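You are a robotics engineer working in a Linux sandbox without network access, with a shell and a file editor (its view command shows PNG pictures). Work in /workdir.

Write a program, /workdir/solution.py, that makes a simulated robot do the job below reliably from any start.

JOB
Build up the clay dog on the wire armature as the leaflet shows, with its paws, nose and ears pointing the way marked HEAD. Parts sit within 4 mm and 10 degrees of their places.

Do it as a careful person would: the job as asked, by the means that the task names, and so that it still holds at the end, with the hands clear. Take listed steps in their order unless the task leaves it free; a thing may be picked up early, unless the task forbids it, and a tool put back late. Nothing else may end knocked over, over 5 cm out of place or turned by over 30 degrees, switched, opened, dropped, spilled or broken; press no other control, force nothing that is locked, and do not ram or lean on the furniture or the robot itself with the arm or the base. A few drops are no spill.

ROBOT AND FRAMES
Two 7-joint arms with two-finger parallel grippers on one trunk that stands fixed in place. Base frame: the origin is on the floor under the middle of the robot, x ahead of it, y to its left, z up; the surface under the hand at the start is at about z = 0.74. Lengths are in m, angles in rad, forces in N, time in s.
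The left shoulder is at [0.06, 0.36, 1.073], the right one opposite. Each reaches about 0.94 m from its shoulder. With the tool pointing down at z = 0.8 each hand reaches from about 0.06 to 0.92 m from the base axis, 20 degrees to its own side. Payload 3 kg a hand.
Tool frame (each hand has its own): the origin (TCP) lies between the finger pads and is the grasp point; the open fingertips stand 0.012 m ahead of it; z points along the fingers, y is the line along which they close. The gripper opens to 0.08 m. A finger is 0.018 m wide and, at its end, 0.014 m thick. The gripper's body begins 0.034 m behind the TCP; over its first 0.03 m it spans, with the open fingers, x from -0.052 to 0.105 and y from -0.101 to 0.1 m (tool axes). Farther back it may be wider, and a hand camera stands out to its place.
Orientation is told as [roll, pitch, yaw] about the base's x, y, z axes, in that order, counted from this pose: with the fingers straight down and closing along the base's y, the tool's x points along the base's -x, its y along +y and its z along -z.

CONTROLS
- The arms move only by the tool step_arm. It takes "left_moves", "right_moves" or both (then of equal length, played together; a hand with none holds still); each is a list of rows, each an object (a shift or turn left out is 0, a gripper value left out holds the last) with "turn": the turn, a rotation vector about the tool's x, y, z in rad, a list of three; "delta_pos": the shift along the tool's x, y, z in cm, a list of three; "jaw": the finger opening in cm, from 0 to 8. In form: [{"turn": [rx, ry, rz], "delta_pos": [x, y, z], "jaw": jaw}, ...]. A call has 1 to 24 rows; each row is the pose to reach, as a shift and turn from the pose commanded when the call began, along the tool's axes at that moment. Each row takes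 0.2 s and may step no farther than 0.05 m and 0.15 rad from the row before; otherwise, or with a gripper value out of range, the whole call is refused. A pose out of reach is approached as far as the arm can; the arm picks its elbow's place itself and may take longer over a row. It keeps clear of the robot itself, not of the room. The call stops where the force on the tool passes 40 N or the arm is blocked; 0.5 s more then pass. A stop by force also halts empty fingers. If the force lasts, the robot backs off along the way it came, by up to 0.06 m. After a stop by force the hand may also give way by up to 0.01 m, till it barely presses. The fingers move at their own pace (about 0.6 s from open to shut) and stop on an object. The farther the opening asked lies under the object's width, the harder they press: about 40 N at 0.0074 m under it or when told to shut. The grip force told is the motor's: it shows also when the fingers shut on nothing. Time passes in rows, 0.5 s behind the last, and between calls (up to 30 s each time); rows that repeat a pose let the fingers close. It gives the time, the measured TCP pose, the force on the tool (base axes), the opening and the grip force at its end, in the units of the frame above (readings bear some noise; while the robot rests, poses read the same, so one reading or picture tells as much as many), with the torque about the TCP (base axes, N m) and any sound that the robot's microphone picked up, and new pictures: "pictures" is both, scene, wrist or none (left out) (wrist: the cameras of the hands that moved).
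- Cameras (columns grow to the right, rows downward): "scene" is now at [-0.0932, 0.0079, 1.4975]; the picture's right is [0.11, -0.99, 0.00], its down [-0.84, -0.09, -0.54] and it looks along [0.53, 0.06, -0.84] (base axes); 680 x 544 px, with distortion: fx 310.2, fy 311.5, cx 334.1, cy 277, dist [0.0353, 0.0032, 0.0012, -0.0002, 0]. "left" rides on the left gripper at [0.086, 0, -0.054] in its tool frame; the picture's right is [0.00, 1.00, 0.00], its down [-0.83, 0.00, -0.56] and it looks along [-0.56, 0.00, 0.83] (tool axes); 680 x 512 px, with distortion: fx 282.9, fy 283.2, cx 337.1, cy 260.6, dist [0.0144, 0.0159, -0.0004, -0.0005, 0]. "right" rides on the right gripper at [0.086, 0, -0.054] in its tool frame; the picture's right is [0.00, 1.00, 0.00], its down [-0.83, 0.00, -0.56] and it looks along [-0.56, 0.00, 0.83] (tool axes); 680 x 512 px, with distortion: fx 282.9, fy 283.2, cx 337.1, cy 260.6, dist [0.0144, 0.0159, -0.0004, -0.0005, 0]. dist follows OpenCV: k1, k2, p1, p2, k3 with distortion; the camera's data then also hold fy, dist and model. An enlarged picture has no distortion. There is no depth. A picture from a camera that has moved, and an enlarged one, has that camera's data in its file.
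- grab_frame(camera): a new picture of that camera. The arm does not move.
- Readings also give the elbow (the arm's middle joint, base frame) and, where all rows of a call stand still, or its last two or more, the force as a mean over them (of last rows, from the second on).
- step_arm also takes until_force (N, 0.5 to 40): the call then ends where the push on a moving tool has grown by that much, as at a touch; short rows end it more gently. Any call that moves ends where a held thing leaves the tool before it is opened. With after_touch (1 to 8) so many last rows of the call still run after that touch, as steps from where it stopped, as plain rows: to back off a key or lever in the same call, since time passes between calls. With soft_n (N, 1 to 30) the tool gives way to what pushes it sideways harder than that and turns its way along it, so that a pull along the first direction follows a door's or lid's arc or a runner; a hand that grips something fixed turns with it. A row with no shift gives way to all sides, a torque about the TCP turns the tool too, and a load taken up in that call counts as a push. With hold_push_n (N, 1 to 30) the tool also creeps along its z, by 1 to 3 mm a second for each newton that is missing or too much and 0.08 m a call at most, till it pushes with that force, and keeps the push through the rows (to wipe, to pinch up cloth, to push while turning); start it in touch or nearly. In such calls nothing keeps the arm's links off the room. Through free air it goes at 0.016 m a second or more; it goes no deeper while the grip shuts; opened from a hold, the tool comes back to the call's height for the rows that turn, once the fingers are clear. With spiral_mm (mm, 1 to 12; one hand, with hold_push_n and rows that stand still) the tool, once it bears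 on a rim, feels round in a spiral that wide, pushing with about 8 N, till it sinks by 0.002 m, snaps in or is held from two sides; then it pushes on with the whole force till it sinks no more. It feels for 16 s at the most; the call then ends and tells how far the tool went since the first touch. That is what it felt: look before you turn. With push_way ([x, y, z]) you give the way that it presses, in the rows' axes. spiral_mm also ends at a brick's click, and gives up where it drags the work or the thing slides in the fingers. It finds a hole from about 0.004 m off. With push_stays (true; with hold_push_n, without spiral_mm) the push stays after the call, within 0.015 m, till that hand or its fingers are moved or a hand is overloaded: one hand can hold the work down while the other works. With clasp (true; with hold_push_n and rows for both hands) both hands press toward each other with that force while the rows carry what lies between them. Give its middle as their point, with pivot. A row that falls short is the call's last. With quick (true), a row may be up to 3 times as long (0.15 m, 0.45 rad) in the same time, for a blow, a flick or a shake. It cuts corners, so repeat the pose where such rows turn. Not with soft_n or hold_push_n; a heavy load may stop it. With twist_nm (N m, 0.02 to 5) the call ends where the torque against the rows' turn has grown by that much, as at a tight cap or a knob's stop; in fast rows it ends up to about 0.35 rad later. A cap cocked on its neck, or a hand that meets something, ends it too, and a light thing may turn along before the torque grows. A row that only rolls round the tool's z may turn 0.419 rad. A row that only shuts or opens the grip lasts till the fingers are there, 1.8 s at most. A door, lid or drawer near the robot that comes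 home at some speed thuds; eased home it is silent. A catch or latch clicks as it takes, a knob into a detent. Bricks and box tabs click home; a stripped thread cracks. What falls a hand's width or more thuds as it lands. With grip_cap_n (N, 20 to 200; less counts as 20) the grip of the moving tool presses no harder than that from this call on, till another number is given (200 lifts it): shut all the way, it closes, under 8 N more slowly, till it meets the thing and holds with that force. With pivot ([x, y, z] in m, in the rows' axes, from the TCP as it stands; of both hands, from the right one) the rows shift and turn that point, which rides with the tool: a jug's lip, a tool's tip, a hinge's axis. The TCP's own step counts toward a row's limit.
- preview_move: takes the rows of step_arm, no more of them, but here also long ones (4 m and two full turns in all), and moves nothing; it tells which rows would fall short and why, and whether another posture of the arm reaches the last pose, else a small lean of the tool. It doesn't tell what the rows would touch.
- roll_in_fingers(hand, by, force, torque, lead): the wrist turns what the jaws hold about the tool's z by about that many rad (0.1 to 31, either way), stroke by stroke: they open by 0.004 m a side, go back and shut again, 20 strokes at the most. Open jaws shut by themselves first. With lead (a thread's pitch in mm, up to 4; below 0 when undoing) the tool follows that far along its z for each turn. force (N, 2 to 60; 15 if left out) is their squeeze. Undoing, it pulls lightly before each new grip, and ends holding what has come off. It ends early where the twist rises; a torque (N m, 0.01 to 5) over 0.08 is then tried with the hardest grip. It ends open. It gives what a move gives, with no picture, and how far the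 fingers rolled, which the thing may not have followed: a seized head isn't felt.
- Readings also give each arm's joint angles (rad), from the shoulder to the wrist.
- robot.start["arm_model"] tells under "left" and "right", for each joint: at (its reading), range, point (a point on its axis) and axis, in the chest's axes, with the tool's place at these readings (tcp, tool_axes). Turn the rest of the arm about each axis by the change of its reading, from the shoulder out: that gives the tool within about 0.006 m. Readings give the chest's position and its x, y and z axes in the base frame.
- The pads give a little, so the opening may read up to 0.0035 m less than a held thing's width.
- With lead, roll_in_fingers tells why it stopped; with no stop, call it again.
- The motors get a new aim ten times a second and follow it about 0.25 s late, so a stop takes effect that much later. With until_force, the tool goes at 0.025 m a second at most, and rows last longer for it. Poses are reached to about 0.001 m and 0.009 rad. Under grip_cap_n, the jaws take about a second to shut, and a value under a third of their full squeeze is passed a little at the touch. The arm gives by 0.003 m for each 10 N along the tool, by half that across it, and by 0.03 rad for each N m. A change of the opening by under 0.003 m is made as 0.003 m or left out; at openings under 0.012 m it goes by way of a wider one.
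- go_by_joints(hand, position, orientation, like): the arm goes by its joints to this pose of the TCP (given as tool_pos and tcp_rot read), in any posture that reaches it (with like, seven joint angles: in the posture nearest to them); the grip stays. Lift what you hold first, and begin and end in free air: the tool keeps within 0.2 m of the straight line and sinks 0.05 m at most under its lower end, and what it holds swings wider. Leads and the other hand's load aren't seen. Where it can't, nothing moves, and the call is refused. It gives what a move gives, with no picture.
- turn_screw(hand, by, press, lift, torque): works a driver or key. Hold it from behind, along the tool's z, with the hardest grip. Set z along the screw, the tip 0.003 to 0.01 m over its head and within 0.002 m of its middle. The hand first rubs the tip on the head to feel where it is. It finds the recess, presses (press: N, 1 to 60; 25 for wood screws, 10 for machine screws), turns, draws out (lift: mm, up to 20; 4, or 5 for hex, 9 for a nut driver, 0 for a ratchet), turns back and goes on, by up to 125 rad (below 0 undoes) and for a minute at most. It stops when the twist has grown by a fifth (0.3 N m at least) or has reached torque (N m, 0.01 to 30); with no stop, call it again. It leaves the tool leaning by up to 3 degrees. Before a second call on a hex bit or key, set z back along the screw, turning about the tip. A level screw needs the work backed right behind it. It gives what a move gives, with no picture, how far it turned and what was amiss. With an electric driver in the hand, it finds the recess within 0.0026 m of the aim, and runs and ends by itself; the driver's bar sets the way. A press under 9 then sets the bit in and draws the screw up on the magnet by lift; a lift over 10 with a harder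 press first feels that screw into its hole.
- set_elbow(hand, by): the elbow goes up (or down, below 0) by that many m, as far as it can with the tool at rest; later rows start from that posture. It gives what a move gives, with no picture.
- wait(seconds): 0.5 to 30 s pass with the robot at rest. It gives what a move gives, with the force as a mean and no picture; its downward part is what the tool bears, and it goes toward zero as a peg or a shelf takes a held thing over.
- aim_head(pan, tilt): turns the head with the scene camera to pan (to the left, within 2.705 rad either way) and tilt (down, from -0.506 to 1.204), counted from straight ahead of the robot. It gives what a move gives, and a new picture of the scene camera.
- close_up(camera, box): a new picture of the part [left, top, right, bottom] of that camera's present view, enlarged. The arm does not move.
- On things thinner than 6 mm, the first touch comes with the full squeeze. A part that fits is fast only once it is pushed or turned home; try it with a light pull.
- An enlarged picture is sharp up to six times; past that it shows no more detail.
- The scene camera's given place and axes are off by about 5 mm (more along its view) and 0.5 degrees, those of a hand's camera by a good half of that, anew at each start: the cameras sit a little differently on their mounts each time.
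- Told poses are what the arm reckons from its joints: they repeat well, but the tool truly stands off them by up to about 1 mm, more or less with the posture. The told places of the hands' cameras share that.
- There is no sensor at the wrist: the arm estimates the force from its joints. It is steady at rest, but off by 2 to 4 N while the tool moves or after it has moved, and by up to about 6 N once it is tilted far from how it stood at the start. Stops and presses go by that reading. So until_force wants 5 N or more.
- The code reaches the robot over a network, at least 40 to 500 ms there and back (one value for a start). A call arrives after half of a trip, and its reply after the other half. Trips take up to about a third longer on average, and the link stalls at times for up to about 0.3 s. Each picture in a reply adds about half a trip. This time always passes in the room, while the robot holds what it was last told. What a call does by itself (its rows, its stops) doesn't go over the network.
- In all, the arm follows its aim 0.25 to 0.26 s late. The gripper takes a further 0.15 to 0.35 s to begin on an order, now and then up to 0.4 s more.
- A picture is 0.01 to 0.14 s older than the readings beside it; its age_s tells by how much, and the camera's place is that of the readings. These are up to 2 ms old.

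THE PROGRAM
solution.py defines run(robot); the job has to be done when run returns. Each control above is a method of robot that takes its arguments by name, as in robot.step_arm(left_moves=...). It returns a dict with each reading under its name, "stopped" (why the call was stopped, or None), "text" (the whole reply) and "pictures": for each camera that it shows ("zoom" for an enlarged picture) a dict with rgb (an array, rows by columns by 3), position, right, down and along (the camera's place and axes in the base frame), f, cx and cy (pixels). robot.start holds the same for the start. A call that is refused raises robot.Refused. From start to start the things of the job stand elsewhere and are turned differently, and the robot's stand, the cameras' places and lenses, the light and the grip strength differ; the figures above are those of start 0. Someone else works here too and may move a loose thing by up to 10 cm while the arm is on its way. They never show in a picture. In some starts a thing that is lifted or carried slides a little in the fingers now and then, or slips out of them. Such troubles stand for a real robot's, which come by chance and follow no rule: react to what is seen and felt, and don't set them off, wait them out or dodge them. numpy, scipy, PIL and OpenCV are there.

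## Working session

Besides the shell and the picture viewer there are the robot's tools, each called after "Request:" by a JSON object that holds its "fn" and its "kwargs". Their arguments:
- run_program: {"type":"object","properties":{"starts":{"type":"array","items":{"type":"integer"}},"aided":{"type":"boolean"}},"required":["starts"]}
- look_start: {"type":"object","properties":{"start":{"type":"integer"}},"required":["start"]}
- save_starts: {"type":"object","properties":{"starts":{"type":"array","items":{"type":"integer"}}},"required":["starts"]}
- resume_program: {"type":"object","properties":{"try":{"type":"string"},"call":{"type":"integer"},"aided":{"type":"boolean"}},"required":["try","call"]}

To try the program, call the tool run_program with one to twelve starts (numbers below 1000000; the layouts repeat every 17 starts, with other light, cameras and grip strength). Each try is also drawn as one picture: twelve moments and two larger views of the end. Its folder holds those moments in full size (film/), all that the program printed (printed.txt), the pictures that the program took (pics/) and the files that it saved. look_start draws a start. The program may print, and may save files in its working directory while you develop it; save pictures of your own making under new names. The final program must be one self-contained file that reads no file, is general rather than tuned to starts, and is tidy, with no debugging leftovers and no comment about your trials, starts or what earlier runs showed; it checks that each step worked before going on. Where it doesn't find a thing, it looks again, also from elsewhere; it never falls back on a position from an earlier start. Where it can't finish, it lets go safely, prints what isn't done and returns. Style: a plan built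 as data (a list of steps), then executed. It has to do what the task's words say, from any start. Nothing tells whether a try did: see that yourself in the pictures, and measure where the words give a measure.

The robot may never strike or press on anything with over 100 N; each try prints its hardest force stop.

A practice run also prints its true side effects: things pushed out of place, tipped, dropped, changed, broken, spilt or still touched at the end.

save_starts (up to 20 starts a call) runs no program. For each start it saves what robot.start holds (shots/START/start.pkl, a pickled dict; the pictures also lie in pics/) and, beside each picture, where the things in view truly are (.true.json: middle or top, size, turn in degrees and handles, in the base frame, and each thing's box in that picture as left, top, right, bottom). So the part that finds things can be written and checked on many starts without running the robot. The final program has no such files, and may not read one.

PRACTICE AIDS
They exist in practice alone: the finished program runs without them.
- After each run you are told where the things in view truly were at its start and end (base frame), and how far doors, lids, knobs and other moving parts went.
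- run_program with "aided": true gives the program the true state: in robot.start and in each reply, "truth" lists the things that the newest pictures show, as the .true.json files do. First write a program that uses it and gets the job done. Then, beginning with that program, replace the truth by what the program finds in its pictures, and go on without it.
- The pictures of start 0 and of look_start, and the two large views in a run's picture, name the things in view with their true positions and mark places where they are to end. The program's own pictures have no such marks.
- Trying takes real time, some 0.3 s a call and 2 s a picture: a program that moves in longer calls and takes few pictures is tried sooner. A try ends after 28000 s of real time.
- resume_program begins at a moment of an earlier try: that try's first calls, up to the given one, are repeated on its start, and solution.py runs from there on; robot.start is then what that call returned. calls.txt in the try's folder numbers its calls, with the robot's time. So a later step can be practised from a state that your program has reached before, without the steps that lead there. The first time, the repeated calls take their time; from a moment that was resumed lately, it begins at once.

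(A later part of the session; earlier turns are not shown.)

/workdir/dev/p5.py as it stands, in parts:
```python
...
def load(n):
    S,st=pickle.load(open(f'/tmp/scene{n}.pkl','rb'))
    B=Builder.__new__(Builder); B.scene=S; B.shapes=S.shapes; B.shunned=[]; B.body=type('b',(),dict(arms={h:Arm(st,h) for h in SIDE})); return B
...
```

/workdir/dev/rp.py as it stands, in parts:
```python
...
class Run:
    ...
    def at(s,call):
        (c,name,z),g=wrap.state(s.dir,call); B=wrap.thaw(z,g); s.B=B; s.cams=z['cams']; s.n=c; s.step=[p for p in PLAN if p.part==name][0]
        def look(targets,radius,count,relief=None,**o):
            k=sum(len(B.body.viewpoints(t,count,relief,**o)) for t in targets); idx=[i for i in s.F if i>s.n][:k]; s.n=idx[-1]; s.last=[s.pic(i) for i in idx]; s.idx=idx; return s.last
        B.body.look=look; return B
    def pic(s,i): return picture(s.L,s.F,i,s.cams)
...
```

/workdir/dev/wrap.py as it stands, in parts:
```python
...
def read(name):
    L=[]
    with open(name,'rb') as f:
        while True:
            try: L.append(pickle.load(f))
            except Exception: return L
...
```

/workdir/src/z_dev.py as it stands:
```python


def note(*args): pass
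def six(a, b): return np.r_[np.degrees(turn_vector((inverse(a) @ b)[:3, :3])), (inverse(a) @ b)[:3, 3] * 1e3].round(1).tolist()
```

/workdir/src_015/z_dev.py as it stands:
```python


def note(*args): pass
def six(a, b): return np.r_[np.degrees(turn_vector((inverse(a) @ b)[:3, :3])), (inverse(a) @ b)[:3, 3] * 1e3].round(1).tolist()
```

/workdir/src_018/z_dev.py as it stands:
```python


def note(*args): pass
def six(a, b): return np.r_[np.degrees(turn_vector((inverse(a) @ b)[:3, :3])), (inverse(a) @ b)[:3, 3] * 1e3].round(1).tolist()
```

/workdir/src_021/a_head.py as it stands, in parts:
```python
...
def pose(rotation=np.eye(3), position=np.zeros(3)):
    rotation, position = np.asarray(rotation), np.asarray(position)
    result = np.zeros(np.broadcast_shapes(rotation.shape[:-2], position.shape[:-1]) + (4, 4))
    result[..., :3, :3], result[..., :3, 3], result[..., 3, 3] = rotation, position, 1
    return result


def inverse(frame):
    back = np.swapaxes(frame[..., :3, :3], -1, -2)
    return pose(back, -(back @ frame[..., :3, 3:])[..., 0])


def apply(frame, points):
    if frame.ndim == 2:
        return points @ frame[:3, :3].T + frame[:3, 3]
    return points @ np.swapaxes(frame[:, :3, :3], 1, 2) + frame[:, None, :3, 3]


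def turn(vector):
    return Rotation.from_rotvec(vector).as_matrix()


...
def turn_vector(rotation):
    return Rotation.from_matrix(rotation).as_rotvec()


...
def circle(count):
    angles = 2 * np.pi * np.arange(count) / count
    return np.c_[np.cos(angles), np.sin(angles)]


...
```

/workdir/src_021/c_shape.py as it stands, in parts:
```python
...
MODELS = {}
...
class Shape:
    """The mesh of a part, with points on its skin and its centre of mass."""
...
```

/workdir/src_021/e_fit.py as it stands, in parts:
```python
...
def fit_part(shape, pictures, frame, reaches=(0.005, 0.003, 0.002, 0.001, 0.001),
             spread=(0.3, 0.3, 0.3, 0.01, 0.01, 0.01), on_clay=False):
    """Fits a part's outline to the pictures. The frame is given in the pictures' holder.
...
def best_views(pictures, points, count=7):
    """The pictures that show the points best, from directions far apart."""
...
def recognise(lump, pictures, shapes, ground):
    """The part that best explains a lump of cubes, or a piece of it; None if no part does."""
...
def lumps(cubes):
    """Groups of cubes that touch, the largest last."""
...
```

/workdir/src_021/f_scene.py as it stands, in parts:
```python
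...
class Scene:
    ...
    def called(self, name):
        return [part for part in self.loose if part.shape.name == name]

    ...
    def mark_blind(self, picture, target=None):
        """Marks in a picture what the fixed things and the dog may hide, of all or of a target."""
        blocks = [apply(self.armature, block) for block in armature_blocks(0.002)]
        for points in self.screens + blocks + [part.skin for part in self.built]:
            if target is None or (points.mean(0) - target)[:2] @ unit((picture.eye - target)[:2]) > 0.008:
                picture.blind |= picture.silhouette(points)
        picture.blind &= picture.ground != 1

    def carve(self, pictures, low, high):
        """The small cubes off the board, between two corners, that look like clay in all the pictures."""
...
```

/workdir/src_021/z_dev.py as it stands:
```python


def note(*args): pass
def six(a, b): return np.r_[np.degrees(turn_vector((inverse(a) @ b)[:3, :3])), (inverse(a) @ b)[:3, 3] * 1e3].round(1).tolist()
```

View /workdir/v/f196.png

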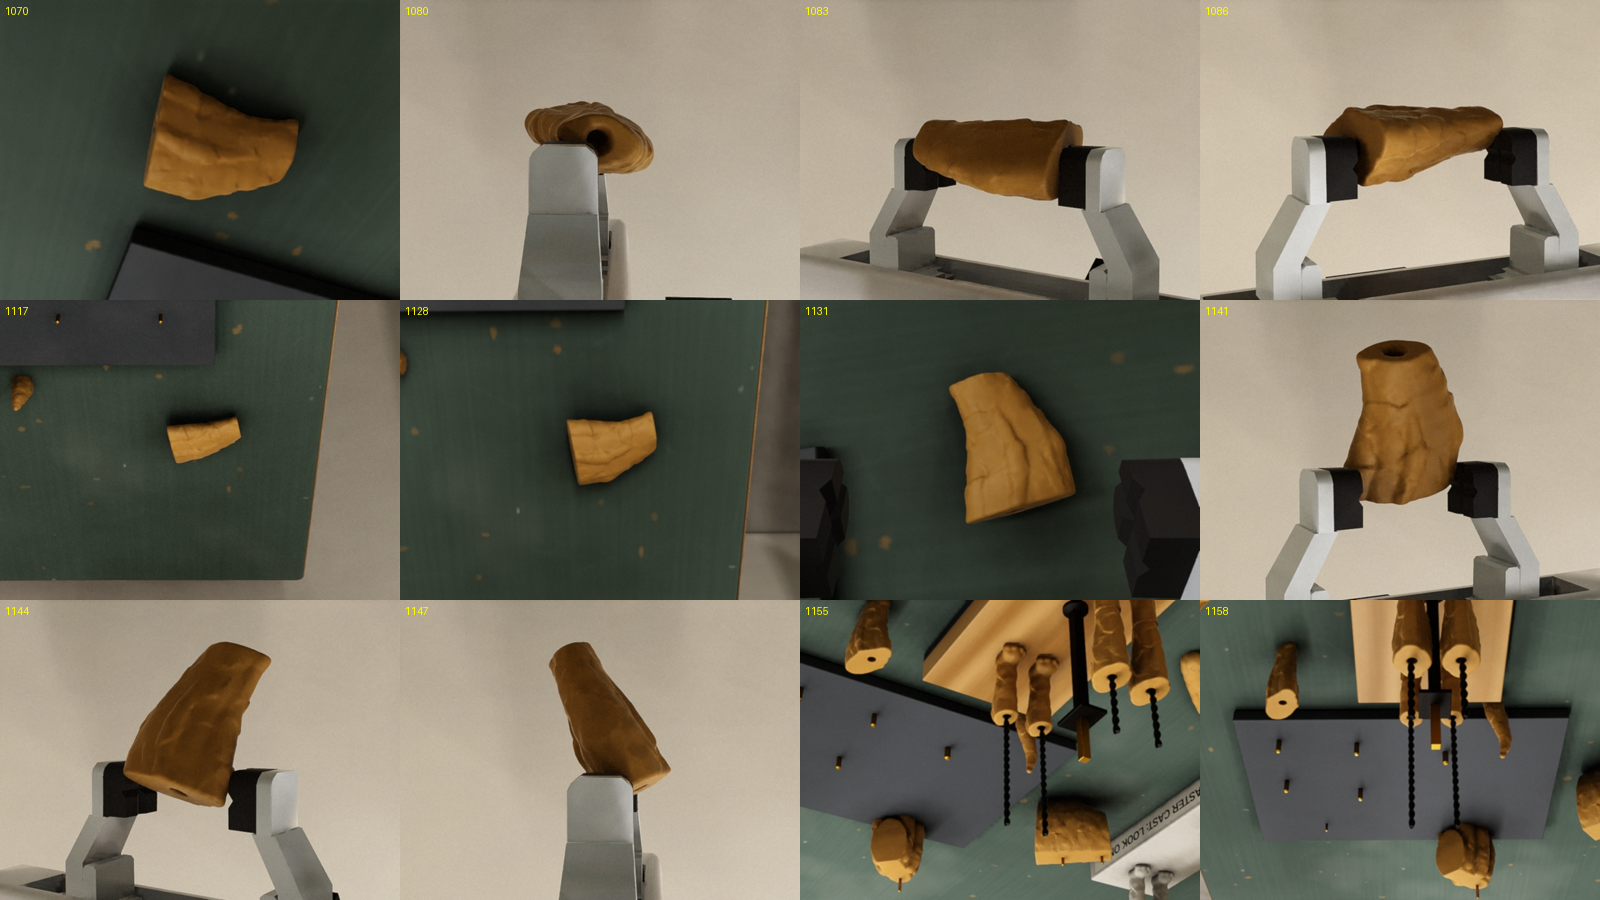

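```bash
cd /workdir && sed -n 1,45p runs/018_start171/log.txt | cut -c1-230; grep -n "note(" src/*.py | cut -c1-200; cat dev/off.py | head -40; cat dev/h5.py | head -40
```

```text
174 240s c14 armature [0.0, 0.0, -0.1, 0.4, -499.8, 768.0] {'left': array([-0.8,  0.3, -0. ]), 'right': array([ 0.5,  0.1, -0. ])} 17
174 240s c58 ATTEMPT front paw
207 319s c69 move front paw seat 4.5 l w16 | (0.368 0.066) up  0 tilt+45 roll -0 az-138 c0.0 drop0 | (0.514 0.055) up  0 tilt+45 roll +0 az  45 c0.3 drop1
215 344s c69 grasp 15.8 15.1 [-0.1, -0.1, 0.5, 0.4, -0.1, -0.2]
227 365s c69 measure front paw left [0.2, -0.4, 0.8, 1.4, -0.9, -0.2] 0.93
231 373s c69  hover [0.0, 0.1, -0.0, 0.5, -0.1, 0.1]
232 375s c69  peck 8.9 None [-0.1, 1.6, 0.8]
234 381s c69  down 7 [0.1, 0.1, 0.1, 0.1, 0.0, -0.7] None [-0.6, 3.4, 1.5]
257 417s c70 inspect front paw [0.1, -0.3, -1.1, 0.5, -0.6, 0.1] 0.66
257 417s c70 ATTEMPT front paw
273 441s c86 move front paw stage 1.9 r w16 | (0.307 0.361) up  0 tilt-15 roll +0 az 122 c0.0 drop0 | (0.390 -0.284) up  0 tilt-15 roll +0 az-148 c0.0 drop0
281 475s c86 grasp 16.0 16.2 [-0.2, 0.2, -0.2, -0.3, 0.3, -0.2]
293 496s c86 measure front paw right [-0.3, 0.4, -0.7, -0.8, 0.6, -0.2] 0.9
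298 511s c86  hover [-0.1, -0.1, 0.1, 0.5, -0.9, 0.4]
299 512s c86  peck -1.9 None [-0.7, 0.2, 6.1]
303 519s c86 ATTEMPT front paw
319 542s c89 move front paw seat 4.7 r w16 | (0.389 -0.283) up  0 tilt+30 roll -0 az -63 c0.0 drop0 | (0.485 0.055) up  0 tilt+30 roll +0 az 127 c0.5 drop2
327 560s c89 grasp 16.2 15.1 [-0.2, 0.0, 0.4, -0.2, -0.1, -0.1]
339 579s c89 measure front paw right [1.2, 0.3, -1.4, 0.3, 1.3, 0.6] 0.93
343 588s c89  hover [-0.1, -0.0, 0.0, -0.1, -0.0, -0.6]
344 590s c89  peck 9.6 None [2.5, 1.3, 1.6]
346 597s c89  down 3 [0.1, -0.1, -0.3, 0.1, 0.4, 0.0] None [1.4, 1.0, 1.9]
369 631s c90 inspect front paw [-0.1, -0.0, 3.1, 0.3, 0.3, -0.2] 0.7
369 631s c90 ATTEMPT hind paw
401 679s c99 move hind paw seat 5.9 r w16 | (0.557 -0.411) up  0 tilt+30 roll -0 az  89 c0.0 drop0 | (0.514 -0.068) up  0 tilt+30 roll +0 az -90 c2.2 drop0
409 704s c99 grasp 15.8 15.1 [0.1, -0.1, 0.3, -0.5, -0.3, 0.5]
421 724s c99 measure hind paw right [0.6, -1.1, -1.3, 0.2, 0.6, 0.4] 0.83
425 731s c99  hover [0.1, -0.2, 0.1, 0.4, -0.7, -0.2]
426 733s c99  peck 9.4 None [1.2, -0.4, 0.2]
428 740s c99  down 0 [-0.2, 0.3, -0.1, 0.8, 0.8, -1.9] None [-0.3, -0.8, 4.6]
451 776s c100 inspect hind paw [-0.1, -0.2, 0.3, -0.4, -0.0, 0.2] 0.7
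451 776s c100 ATTEMPT hind paw
467 800s c118 move hind paw stage 1.2 r w15 | (0.605 -0.345) up  0 tilt -0 roll +0 az -60 c0.0 drop0 | (0.354 0.065) up  0 tilt +0 roll +0 az 165 c0.0 drop0
475 835s c118 grasp 15.3 15.7 [-0.1, 0.4, -0.1, 0.5, -0.2, -0.5]
487 854s c118 measure hind paw right [-0.2, -0.5, -2.9, 1.0, -0.2, -1.0] 0.92
491 863s c118  hover [-0.1, 0.2, 0.1, 0.5, -0.4, -0.2]
492 864s c118  peck -0.5 None [1.4, -0.6, 3.2]
496 871s c118 ATTEMPT hind paw
512 894s c120 move hind paw seat 5.4 l w25 | (0.354 0.066) up  0 tilt+45 roll -0 az -97 c0.0 drop0 | (0.485 -0.068) up  0 tilt+45 roll +0 az 180 c0.0 drop0
519 909s c120 grasp 25.0 24.1 [0.1, -0.1, -0.1, 0.6, 0.2, -0.2]
531 930s c120 measure hind paw left [0.3, -0.5, -1.6, 0.1, 1.5, -0.3] 0.91
535 939s c121  hover [0.2, 0.0, -0.1, 0.0, 0.1, -0.4]
536 941s c121  peck 9.6 None [-1.2, -0.8, 0.9]
538 948s c121  down 0 [-0.1, -0.1, 0.3, 1.0, 0.3, -1.8] None [-3.5, -2.1, 8.2]
561 984s c121 inspect hind paw [-0.1, -0.1, -1.4, 0.6, 0.4, 0.4] 0.67
src/p_build.py:115:        note("measure", shape.name, hand, six(held, part.frame), round(part.match, 2))
src/p_build.py:130:        note("inspect", shape.name, six(frame, part.frame), round(part.match, 2))
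src/p_build.py:230:            note("grasp", round(1e3 * move.width, 1), round(1e3 * body.opening(hand), 1), six(tool, body.tool(hand)))
src/p_build.py:252:                note(" hover", six(raised(line, entry + 0.004), body.tool(hand)))
src/p_build.py:255:                note(" peck", round(1e3 * (entry - height), 1), body.reading[hand + "_wrist_force"])
src/p_build.py:266:                    note(" down", round(1e3 * drop), six(raised(line, drop - 0.001), body.tool(hand)))
src/p_build.py:324:        note("move", shape.name, "seat" if move.goal.entry else "stage", move)
src/p_build.py:355:                note("ATTEMPT", self, step)
src/z_dev.py:3:def note(*args): pass
import sys,time,glob,pickle; sys.path.insert(0,'/workdir/dev')
from dog import *
from rec import *
import dog
np.set_printoptions(precision=2,suppress=True,linewidth=200)
FIN=pickle.load(open('/workdir/dev/mod/final.pkl','rb'))
import lib
def true_pose(t): return lib.truth_frame(t)@pose(position=FIN[t['name'][5:].replace(' ','_')]['origin'])
def six1(M): return np.r_[np.degrees(turn_vector(M[:3,:3])),M[:3,3]*1e3].round(1).tolist()
def survey_pics(n):
    L=read(glob.glob(f'/workdir/runs/013_start{n}')[0]+'/rec.pkl'); st=unpack(L[0][2]); cams={h:Camera(st['pictures'][h]) for h in SIDE}
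    P=[Picture(unpack(r)['pictures']['zoom'],cams[k['camera']]) for nm,k,r in L if nm=='close_up']
    for c in cams.values(): c.learn_colour([p for p in P if p.camera is c])
    return st,cams,P
STARTS=[102,105,107,110,112,113,116]
from rp import *
np.set_printoptions(precision=2)
import sys
for run,a,b,h in (('171',1087,1088,'left'),('172',1266,1269,'right'),('173',357,359,'left'),('185',1379,1383,'left'),('178',475,476,'right')):
    L=wrap.read(glob.glob('/workdir/runs/018_start'+run)[0]+'/rec.pkl'); print('==',run)
    for i in range(a,b+1):
        n,kw,r=L[i]
        if isinstance(r,str): print(i,n,r[:80]); continue
        if h+'_tool_pos' not in r: continue
        rows=kw.get(h+'_moves') or []
        rest=[l for l in r['text'].split('\n') if not re.match(r'(time_s|left_|right_|chest|head pan)',l)]
        print(i,n,len(rows),np.array(rows[-1].get('delta_pos',[0])) if rows else '',np.array(r[h+'_tool_pos']).round(4).tolist(),np.array(r[h+'_joint angles']),r[h+'_wrist_force'],' '.join(rest)[:400])
print(L[0][2]['arm_model']['left']['range'],L[0][2]['arm_model']['right']['range'])
```

```bash
cd /workdir/dev && cat > j1.py <<'EOF'
"""dataset of grips: planned grip, measured shift, outcome"""
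from rp import *
def features(shape,grip):
    back=inverse(grip); (x,y,z),n=apply(back,shape.skin).T,shape.normals@grip[:3,:3]
    def width(dx,dz):
        on=(np.abs(x-dx)<.009)&(np.abs(z-dz-.002)<.01)
        return np.ptp(y[on]) if on.sum()>3 else 0
    w=width(0,0); on=(np.abs(x)<.009)&(np.abs(z-.002)<.01)
    if on.sum()<4: return dict(w=0,margin=0,spots=np.zeros((2,2)),slope=1)
    spots=[];sl=[]
    for side in (1,-1):
        k=np.exp(side*y[on]/.0005); k/=k.sum(); spots.append([k@x[on],k@z[on]]); sl.append(np.hypot(k@n[on,0],k@n[on,2]))
    margin=15
    for r in range(1,15):
        if min(width(*(r*.001*d)) for d in circle(12))<w-max(.003,.45*r*.001): margin=r; break
    return dict(w=w*1e3,margin=margin,spots=np.array(spots)*1e3,slope=max(sl))
if __name__=='__main__':
  out=[]
  for d in sorted(glob.glob('/workdir/runs/01[5-8]_*'))[int(sys.argv[1])::2]:
    try: R=Run(d)
    except Exception as e: print(d,e); continue
    lines=open(d+'/log.txt').read().split('\n')
    for k,line in enumerate(lines):
        m=re.match(r'(\d+) \S+ \S+ move (.*?) (seat|stage) (\S+) ([lr]) w(\d+) \| \((\S+) (\S+)\) up *(\d+) tilt *(\S+) roll *(\S+)',line)
        if not m: continue
        rest=[]
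        for l in lines[k+1:]:
            if ' ATTEMPT ' in l or ' move ' in l: break
            rest.append(l)
        g=[l for l in rest if ' grasp ' in l]
        if not g: continue
        n=int(m[1]); gn=int(g[0].split()[0]); name=m[2]; hand={'l':'left','r':'right'}[m[5]]; xy=np.array([float(m[7]),float(m[8])])
        try: B=R.at(n)
        except Exception as e: print('state',d,n,e); continue
        sh=B.shapes[name]; S=B.scene
        P=[R.pic(i) for i in [i for i in R.F if i<=n][-10:]]
        c=[p for p in S.called(name) if np.linalg.norm(p.frame[:2,3]-xy)<.006]
        part=None
        if c:
            V=best_views(P,c[0].skin)
            for p in V: S.mark_blind(p,c[0].centre)
            if len(V)>2: part=fit_part(sh,V,c[0].frame)
        if part is None or part.match<.6 or np.linalg.norm(part.frame[:2,3]-xy)>.002:
            for p in P: S.mark_blind(p,np.r_[xy,.76])
            lo=xy-.05; cubes=S.carve(P,lo,lo+.1); cand=[recognise(l,P,[sh],S.ground) for l in lumps(cubes)[-3:]]
            cand=[q for q in cand if q and np.linalg.norm(q.frame[:2,3]-xy)<.004]
            if not cand: print('lost',d[-12:],n,name); continue
            part=cand[0]
        tool=pose(position=B.offsets[hand])@R.tool(gn,hand); grip=inverse(part.frame)@tool
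        ms=[re.search(r'(\[.*\]) (\S+)',l) for l in rest if ' measure ' in l]
        row=dict(run=d[-12:],n=n,gn=gn,name=name,kind=m[3],cost=float(m[4]),hand=hand,up=int(m[9]),tilt=int(m[10]),roll=int(m[11]),grip=grip,part=part.frame,shift=[eval(x[1]) for x in ms],rest=rest,**features(sh,grip))
        out.append(row)
    print(d,len(out),flush=True); pickle.dump(out,open('/workdir/dev/grips%s.pkl'%sys.argv[1],'wb'))
EOF
export OMP_NUM_THREADS=1 OPENBLAS_NUM_THREADS=1; grep -n "def six" -A4 ../src/z_dev.py; (timeout 560 python3 j1.py 0 > j1_0.txt 2>&1 &) ; timeout 560 python3 j1.py 1 > j1_1.txt 2>&1; tail -5 j1_0.txt j1_1.txt
```

```text
4:def six(a, b): return np.r_[np.degrees(turn_vector((inverse(a) @ b)[:3, :3])), (inverse(a) @ b)[:3, 3] * 1e3].round(1).tolist()tail: option used in invalid context -- 5
```

```bash
cd /workdir/dev && tail -n 6 j1_0.txt; tail -n 6 j1_1.txt; ls -d ../runs/01[5-8]_* | wc -l; pgrep -f j1.py
```

```text
lost 018_start173 1076 back strip
/workdir/runs/018_start173 266
lost 018_start175 1012 thigh
lost 018_start175 1057 thigh
/workdir/runs/018_start175 287
/workdir/runs/018_start181 306
/workdir/runs/018_start170 243
/workdir/runs/018_start172 265
/workdir/runs/018_start174 285
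lost 018_start178 1119 back strip
/workdir/runs/018_start178 302
/workdir/runs/018_start182 320
33
11884
11887
```

```bash
cd /workdir/dev && sleep 20; cat > j2.py <<'EOF'
from j1 import *
D=pickle.load(open('grips0.pkl','rb'))+pickle.load(open('grips1.pkl','rb')); print(len(D))
sh={n:Shape(n) for n in MODELS}
for r in D:
    r['fell']=any('left the tool' in l or 'slipped' in l for l in r['rest']); r['miss']=any('missed' in l for l in r['rest'])
    r['swing']=any('STOP go_by' in l and 'left the' in l for l in r['rest'])
    if r['shift']:
        s=np.array(r['shift'][0]); held=inverse(r['grip'])@pose(turn(np.radians(s[:3])),s[3:]/1e3); g=inverse(held)
        r['after']=features(sh[r['name']],g); d=inverse(r['grip'])@g
        r['d']=np.r_[np.degrees(turn_vector(d[:3,:3])),d[:3,3]*1e3]
    r['edge']=np.minimum(9-np.abs(r['spots'][:,0]),12-r['spots'][:,1]).min()
if __name__=='__main__':
  print('margin',np.bincount([r['margin'] for r in D]))
  for r in D:
    big='d' in r and (np.linalg.norm(r['d'][3:])>3.5 or np.linalg.norm(r['d'][:3])>9)
    if r['fell'] or big or r['miss']:
        print(r['run'][-3:],r['n'],r['name'][:9],r['kind'][:2],'c%.0f up%d t%d r%d w%.0f m%d e%.1f s%.2f'%(r['cost'],r['up'],r['tilt'],r['roll'],r['w'],r['margin'],r['edge'],r['slope']),r['spots'].round().astype(int).ravel().tolist(),'SWING' if r['swing'] else 'FELL' if r['fell'] else 'MISS' if r['miss'] else '',(r['d'].round().astype(int).tolist(),'m%d'%r['after']['margin']) if 'd' in r else '')
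EOF
python3 j2.py
```

```text
648
margin [  0   0   0   0   7  11  22  43  43  62  54  44  40  34  48 240]
119 1418 neck se c6 up95 t50 r0 w37 m7 e1.8 s0.22 [7, 10, 4, 6] SWING 
119 1601 neck st c6 up95 t50 r2 w38 m7 e1.6 s0.27 [0, 6, 6, 10] SWING 
124 268 front paw st c7 up0 t-15 r-15 w17 m7 e1.8 s0.22 [-1, 10, -3, 8]  ([-12, 1, 6, -1, -2, -2], 'm6')
124 846 thigh st c6 up180 t-15 r0 w32 m4 e1.1 s0.39 [-8, 10, -3, 11] MISS 
124 1018 thigh st c11 up179 t-30 r-1 w15 m5 e1.5 s0.34 [-8, 10, -4, 10] FELL 
124 1046 thigh st c9 up179 t60 r1 w19 m4 e1.2 s0.38 [-4, 11, -4, 10] MISS 
136 356 hind paw se c5 up0 t45 r0 w25 m15 e6.4 s0.15 [0, 2, -3, 3]  ([-1, -1, 0, -4, 1, 0], 'm15')
136 821 rump se c2 up1 t0 r-1 w56 m15 e5.5 s0.07 [1, 3, 0, 7] FELL 
136 1107 back stri se c1 up1 t0 r-1 w27 m9 e3.8 s0.06 [1, 7, 0, 8]  ([-1, 4, 179, 2, -1, -1], 'm7')
140 1015 ribcage se c2 up1 t1 r0 w48 m15 e6.0 s0.04 [1, 6, 1, 6] MISS 
140 1184 back stri se c1 up3 t0 r3 w27 m9 e4.2 s0.05 [1, 7, 2, 8]  ([-2, -3, 179, 1, -1, 0], 'm9')
140 1247 back stri se c5 up2 t0 r2 w27 m8 e3.6 s0.06 [0, 8, 3, 8]  ([2, -3, -180, 0, -1, -1], 'm7')
140 1354 back stri se c2 up1 t0 r1 w27 m8 e3.5 s0.08 [1, 8, 3, 9]  ([-1, -2, 180, -3, 0, -1], 'm7')
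148 1012 back stri se c1 up0 t0 r0 w27 m9 e4.4 s0.05 [1, 7, 2, 8]  ([-1, 0, 180, 1, -1, 0], 'm9')
163 1461 ear se c2 up0 t0 r0 w15 m10 e4.6 s0.06 [-4, 4, -4, 7]  ([1, -1, 32, 0, 1, 0], 'm9')
163 1524 ear se c2 up1 t1 r0 w15 m10 e4.6 s0.06 [4, 7, 4, 5]  ([-1, 1, 10, 1, 0, 0], 'm11')
169 747 thigh st c18 up79 t9 r-6 w34 m5 e0.7 s0.47 [5, 11, 8, 5]  ([-5, 1, -6, -4, -1, 0], 'm5')
169 1269 neck se c2 up0 t0 r0 w33 m15 e6.3 s0.06 [-1, 6, -1, 3] MISS 
171 1058 ribcage se c1 up1 t1 r1 w48 m15 e5.6 s0.04 [1, 6, 1, 6] MISS 
171 1531 ear se c1 up0 t0 r0 w15 m14 e4.5 s0.06 [-1, 8, -2, 4]  ([2, 1, 21, -1, 0, 0], 'm15')
171 1705 ear se c2 up0 t0 r0 w16 m8 e3.3 s0.11 [5, 9, 5, 6]  ([-1, 0, 14, 0, -1, 0], 'm8')
173 1049 back stri se c3 up0 t0 r0 w27 m8 e3.5 s0.06 [1, 8, 2, 8] MISS 
175 394 hind paw st c8 up90 t-30 r1 w25 m7 e2.4 s0.17 [3, 10, 4, 9] MISS 
181 1229 head se c1 up0 t0 r0 w36 m15 e6.8 s0.04 [-1, 5, -2, 4] MISS 
185 273 front paw st c1 up0 t0 r0 w16 m15 e7.6 s0.13 [1, 4, 0, 1] FELL 
185 761 upper for se c10 up85 t-25 r10 w22 m6 e2.0 s0.32 [7, 10, 6, 8]  ([-23, -3, 11, -1, -5, 2], 'm8')
185 1101 breast se c4 up0 t-15 r0 w50 m15 e2.6 s0.16 [2, 8, 3, 9]  ([1, 0, 3, 0, 1, -5], 'm15')
185 1359 neck se c1 up0 t15 r0 w33 m15 e5.9 s0.06 [2, 2, 0, 6]  ([2, -4, -3, 1, 1, -4], 'm15')
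122 465 hind paw se c5 up0 t45 r0 w25 m9 e2.5 s0.07 [-1, 5, -2, 9] SWING 
122 980 thigh se c5 up0 t15 r0 w28 m6 e1.0 s0.47 [3, 7, 8, 7]  ([2, 1, -7, -3, 2, -1], 'm5')
122 1237 back stri se c4 up1 t0 r1 w28 m7 e3.5 s0.09 [3, 9, -4, 8]  ([4, 3, 6, -1, 0, -4], 'm3')
122 1283 back stri se c4 up8 t-6 r5 w24 m5 e2.1 s0.21 [6, 10, 5, 10]  ([2, 11, -2, -5, 1, 1], 'm4')
127 914 breast se c3 up0 t15 r0 w50 m15 e1.7 s0.21 [-4, 10, -2, 7] FELL ([0, 0, 0, 0, 0, 0], 'm15')
137 207 front paw se c4 up0 t45 r0 w15 m12 e5.4 s0.04 [-3, 6, -4, 6]  ([-1, 5, 0, -1, 0, -4], 'm9')
141 1351 back stri se c1 up5 t0 r5 w27 m8 e3.6 s0.06 [1, 8, 3, 8]  ([-1, -5, 179, -2, -2, 0], 'm8')
147 826 thigh se c8 up79 t48 r1 w38 m7 e3.1 s0.08 [-1, 4, -5, 9]  ([-1, -4, 16, 1, 2, -1], 'm7')
147 1020 breast se c5 up0 t-15 r0 w47 m14 e3.4 s0.30 [3, 9, 4, 8] FELL ([0, 0, -1, 1, 1, 0], 'm14')
147 1171 back stri se c1 up0 t0 r0 w27 m8 e3.6 s0.06 [1, 8, 2, 8]  ([-1, 3, 179, -1, -2, -1], 'm7')
155 547 upper for st c10 up86 t38 r14 w24 m6 e0.8 s0.32 [-8, 10, -6, 7]  ([-12, -2, -12, 4, -6, 0], 'm2')
155 607 upper for se c14 up85 t51 r-14 w24 m6 e1.6 s0.33 [-5, 9, -7, 10]  ([17, -5, 8, 3, 6, -1], 'm4')
155 1082 back stri se c15 up9 t-15 r6 w25 m6 e1.2 s0.40 [4, 11, 2, 9]  ([9, 1, -3, 0, 2, -1], 'm5')
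159 463 hind paw st c2 up0 t30 r0 w16 m15 e6.5 s0.09 [3, 1, -2, 5]  ([-6, 1, 11, -1, -1, 1], 'm15')
162 1148 ribcage se c8 up1 t14 r15 w48 m11 e1.5 s0.23 [-1, 8, -4, 11] MISS 
166 1135 breast se c4 up0 t0 r0 w63 m15 e2.4 s0.19 [0, 7, 0, 10]  ([0, -1, -2, 1, 0, -5], 'm15')
168 1079 breast se c4 up0 t-15 r0 w50 m15 e2.5 s0.16 [2, 8, 3, 10] MISS 
170 2487 ear se c21 up100 t55 r6 w14 m4 e1.5 s0.37 [-7, 10, -7, 10]  ([12, 3, 11, 1, 5, -1], 'm2')
172 379 front paw se c4 up0 t45 r0 w17 m15 e6.8 s0.03 [-1, 2, -2, 3]  ([-7, -1, 9, 1, 0, 0], 'm14')
172 669 upper for st c10 up86 t38 r14 w24 m6 e1.2 s0.32 [-8, 10, -6, 7]  ([-11, 0, -13, 2, -5, -1], 'm4')
172 728 upper for st c7 up83 t22 r-1 w26 m5 e1.0 s0.37 [3, 9, 4, 11]  ([28, -3, 5, -1, 8, -2], 'm5')
172 789 upper for se c8 up83 t38 r0 w23 m7 e1.6 s0.27 [-7, 7, -6, 4]  ([-20, 4, -25, 3, -7, 3], 'm6')
172 1515 back stri se c15 up10 t-15 r5 w25 m6 e1.1 s0.40 [4, 11, 2, 9]  ([9, 1, -3, -1, 2, 0], 'm6')
174 1012 ribcage se c1 up1 t1 r0 w48 m15 e6.0 s0.04 [1, 6, 1, 6] MISS 
178 1093 back stri se c2 up7 t21 r-4 w27 m11 e4.7 s0.07 [-3, 7, 0, 7] MISS 
178 1182 tail se c1 up0 t0 r0 w12 m15 e5.9 s0.11 [-1, 6, -1, 6]  ([1, -1, -3, 0, 0, -4], 'm14')
182 1446 ear se c1 up0 t0 r0 w15 m10 e4.4 s0.06 [-3, 4, -4, 8]  ([0, 0, -10, 0, -1, -1], 'm11')
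```

```bash
cd /workdir/dev && cat > j3.py <<'EOF'
from j2 import *
from collections import defaultdict
G=defaultdict(list)
for r in D: G[(r['name'],'up' if r['up']<30 else 'lie' if r['up']<150 else 'inv',r['kind'])].append(r)
for k in sorted(G):
    L=G[k]; print(k,len(L),'margins',sorted(r['margin'] for r in L)[:14],'edge<2:',sum(r['edge']<2 for r in L))
def moved(r):
    if r['swing']: return True
    if 'd' not in r: return None
    if np.linalg.norm(r['d'][:3])>150: return False
    rot=r['d'][:3].copy()
    if r['name']=='ear': rot[2]=0
    return np.linalg.norm(r['d'][3:5])>3 or np.linalg.norm(rot)>9
for key,bins in (('margin',[0,5.5,6.5,7.5,8.5,10.5,16]),('edge',[-5,1,1.5,2,2.5,3,4,10]),('slope',[0,.1,.15,.2,.25,.3,.35,.4,1])):
    print(key,[(a,b,sum(bool(moved(r)) for r in D if a<=r[key]<b),sum(moved(r) is not None for r in D if a<=r[key]<b)) for a,b in zip(bins,bins[1:])])
EOF
python3 j3.py
```

```text
648
('back strip', 'up', 'seat') 42 margins [5, 6, 6, 6, 6, 6, 6, 7, 7, 7, 7, 7, 7, 7] edge<2: 4
('back strip', 'up', 'stage') 3 margins [4, 5, 8] edge<2: 1
('breast', 'up', 'seat') 31 margins [14, 15, 15, 15, 15, 15, 15, 15, 15, 15, 15, 15, 15, 15] edge<2: 2
('ear', 'lie', 'seat') 4 margins [4, 4, 5, 5] edge<2: 4
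('ear', 'lie', 'stage') 25 margins [8, 9, 9, 9, 9, 9, 9, 9, 9, 9, 10, 10, 10, 10] edge<2: 0
('ear', 'up', 'seat') 46 margins [5, 6, 7, 7, 8, 8, 8, 8, 8, 9, 9, 9, 9, 9] edge<2: 2
('ear', 'up', 'stage') 9 margins [6, 6, 8, 8, 11, 12, 12, 14, 14] edge<2: 1
('front paw', 'lie', 'stage') 2 margins [8, 9] edge<2: 0
('front paw', 'up', 'seat') 70 margins [7, 8, 8, 8, 8, 8, 8, 8, 8, 8, 9, 10, 11, 11] edge<2: 0
('front paw', 'up', 'stage') 12 margins [7, 9, 12, 14, 15, 15, 15, 15, 15, 15, 15, 15] edge<2: 1
('head', 'lie', 'seat') 1 margins [6] edge<2: 1
('head', 'lie', 'stage') 11 margins [10, 14, 15, 15, 15, 15, 15, 15, 15, 15, 15] edge<2: 0
('head', 'up', 'seat') 25 margins [9, 10, 11, 11, 11, 13, 14, 14, 15, 15, 15, 15, 15, 15] edge<2: 1
('head', 'up', 'stage') 3 margins [10, 11, 12] edge<2: 0
('hind paw', 'lie', 'seat') 3 margins [7, 7, 8] edge<2: 1
('hind paw', 'lie', 'stage') 7 margins [5, 6, 7, 8, 8, 8, 9] edge<2: 1
('hind paw', 'up', 'seat') 61 margins [5, 6, 6, 7, 9, 9, 9, 10, 11, 11, 11, 11, 11, 11] edge<2: 3
('hind paw', 'up', 'stage') 17 margins [9, 14, 15, 15, 15, 15, 15, 15, 15, 15, 15, 15, 15, 15] edge<2: 0
('neck', 'lie', 'seat') 6 margins [7, 15, 15, 15, 15, 15] edge<2: 1
('neck', 'lie', 'stage') 1 margins [7] edge<2: 1
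('neck', 'up', 'seat') 22 margins [9, 12, 15, 15, 15, 15, 15, 15, 15, 15, 15, 15, 15, 15] edge<2: 0
('ribcage', 'lie', 'seat') 3 margins [12, 15, 15] edge<2: 0
('ribcage', 'lie', 'stage') 7 margins [8, 11, 15, 15, 15, 15, 15] edge<2: 0
('ribcage', 'up', 'seat') 29 margins [11, 15, 15, 15, 15, 15, 15, 15, 15, 15, 15, 15, 15, 15] edge<2: 1
('rump', 'up', 'seat') 33 margins [12, 15, 15, 15, 15, 15, 15, 15, 15, 15, 15, 15, 15, 15] edge<2: 0
('tail', 'up', 'seat') 27 margins [12, 13, 13, 13, 13, 14, 14, 14, 14, 14, 14, 14, 14, 14] edge<2: 0
('thigh', 'inv', 'stage') 7 margins [4, 4, 5, 7, 9, 15, 15] edge<2: 5
('thigh', 'lie', 'seat') 7 margins [6, 7, 7, 7, 8, 8, 12] edge<2: 0
('thigh', 'lie', 'stage') 5 margins [4, 4, 5, 5, 7] edge<2: 3
('thigh', 'up', 'seat') 54 margins [6, 6, 7, 7, 7, 7, 7, 7, 7, 7, 7, 7, 7, 7] edge<2: 1
('upper foreleg', 'lie', 'seat') 4 margins [6, 6, 6, 7] edge<2: 3
('upper foreleg', 'lie', 'stage') 10 margins [5, 6, 6, 6, 7, 7, 7, 7, 7, 9] edge<2: 9
('upper foreleg', 'up', 'seat') 61 margins [8, 8, 9, 9, 9, 9, 9, 9, 9, 9, 9, 9, 9, 9] edge<2: 1
margin [(0, 5.5, 4, 15), (5.5, 6.5, 7, 22), (6.5, 7.5, 5, 42), (7.5, 8.5, 0, 42), (8.5, 10.5, 1, 116), (10.5, 16, 3, 395)]
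edge [(-5, 1, 3, 5), (1, 1.5, 4, 8), (1.5, 2, 6, 30), (2, 2.5, 2, 41), (2.5, 3, 1, 52), (3, 4, 1, 133), (4, 10, 3, 363)]
slope [(0, 0.1, 4, 381), (0.1, 0.15, 0, 129), (0.15, 0.2, 1, 72), (0.2, 0.25, 3, 21), (0.25, 0.3, 2, 8), (0.3, 0.35, 4, 9), (0.35, 0.4, 4, 7), (0.4, 1, 2, 5)]
```

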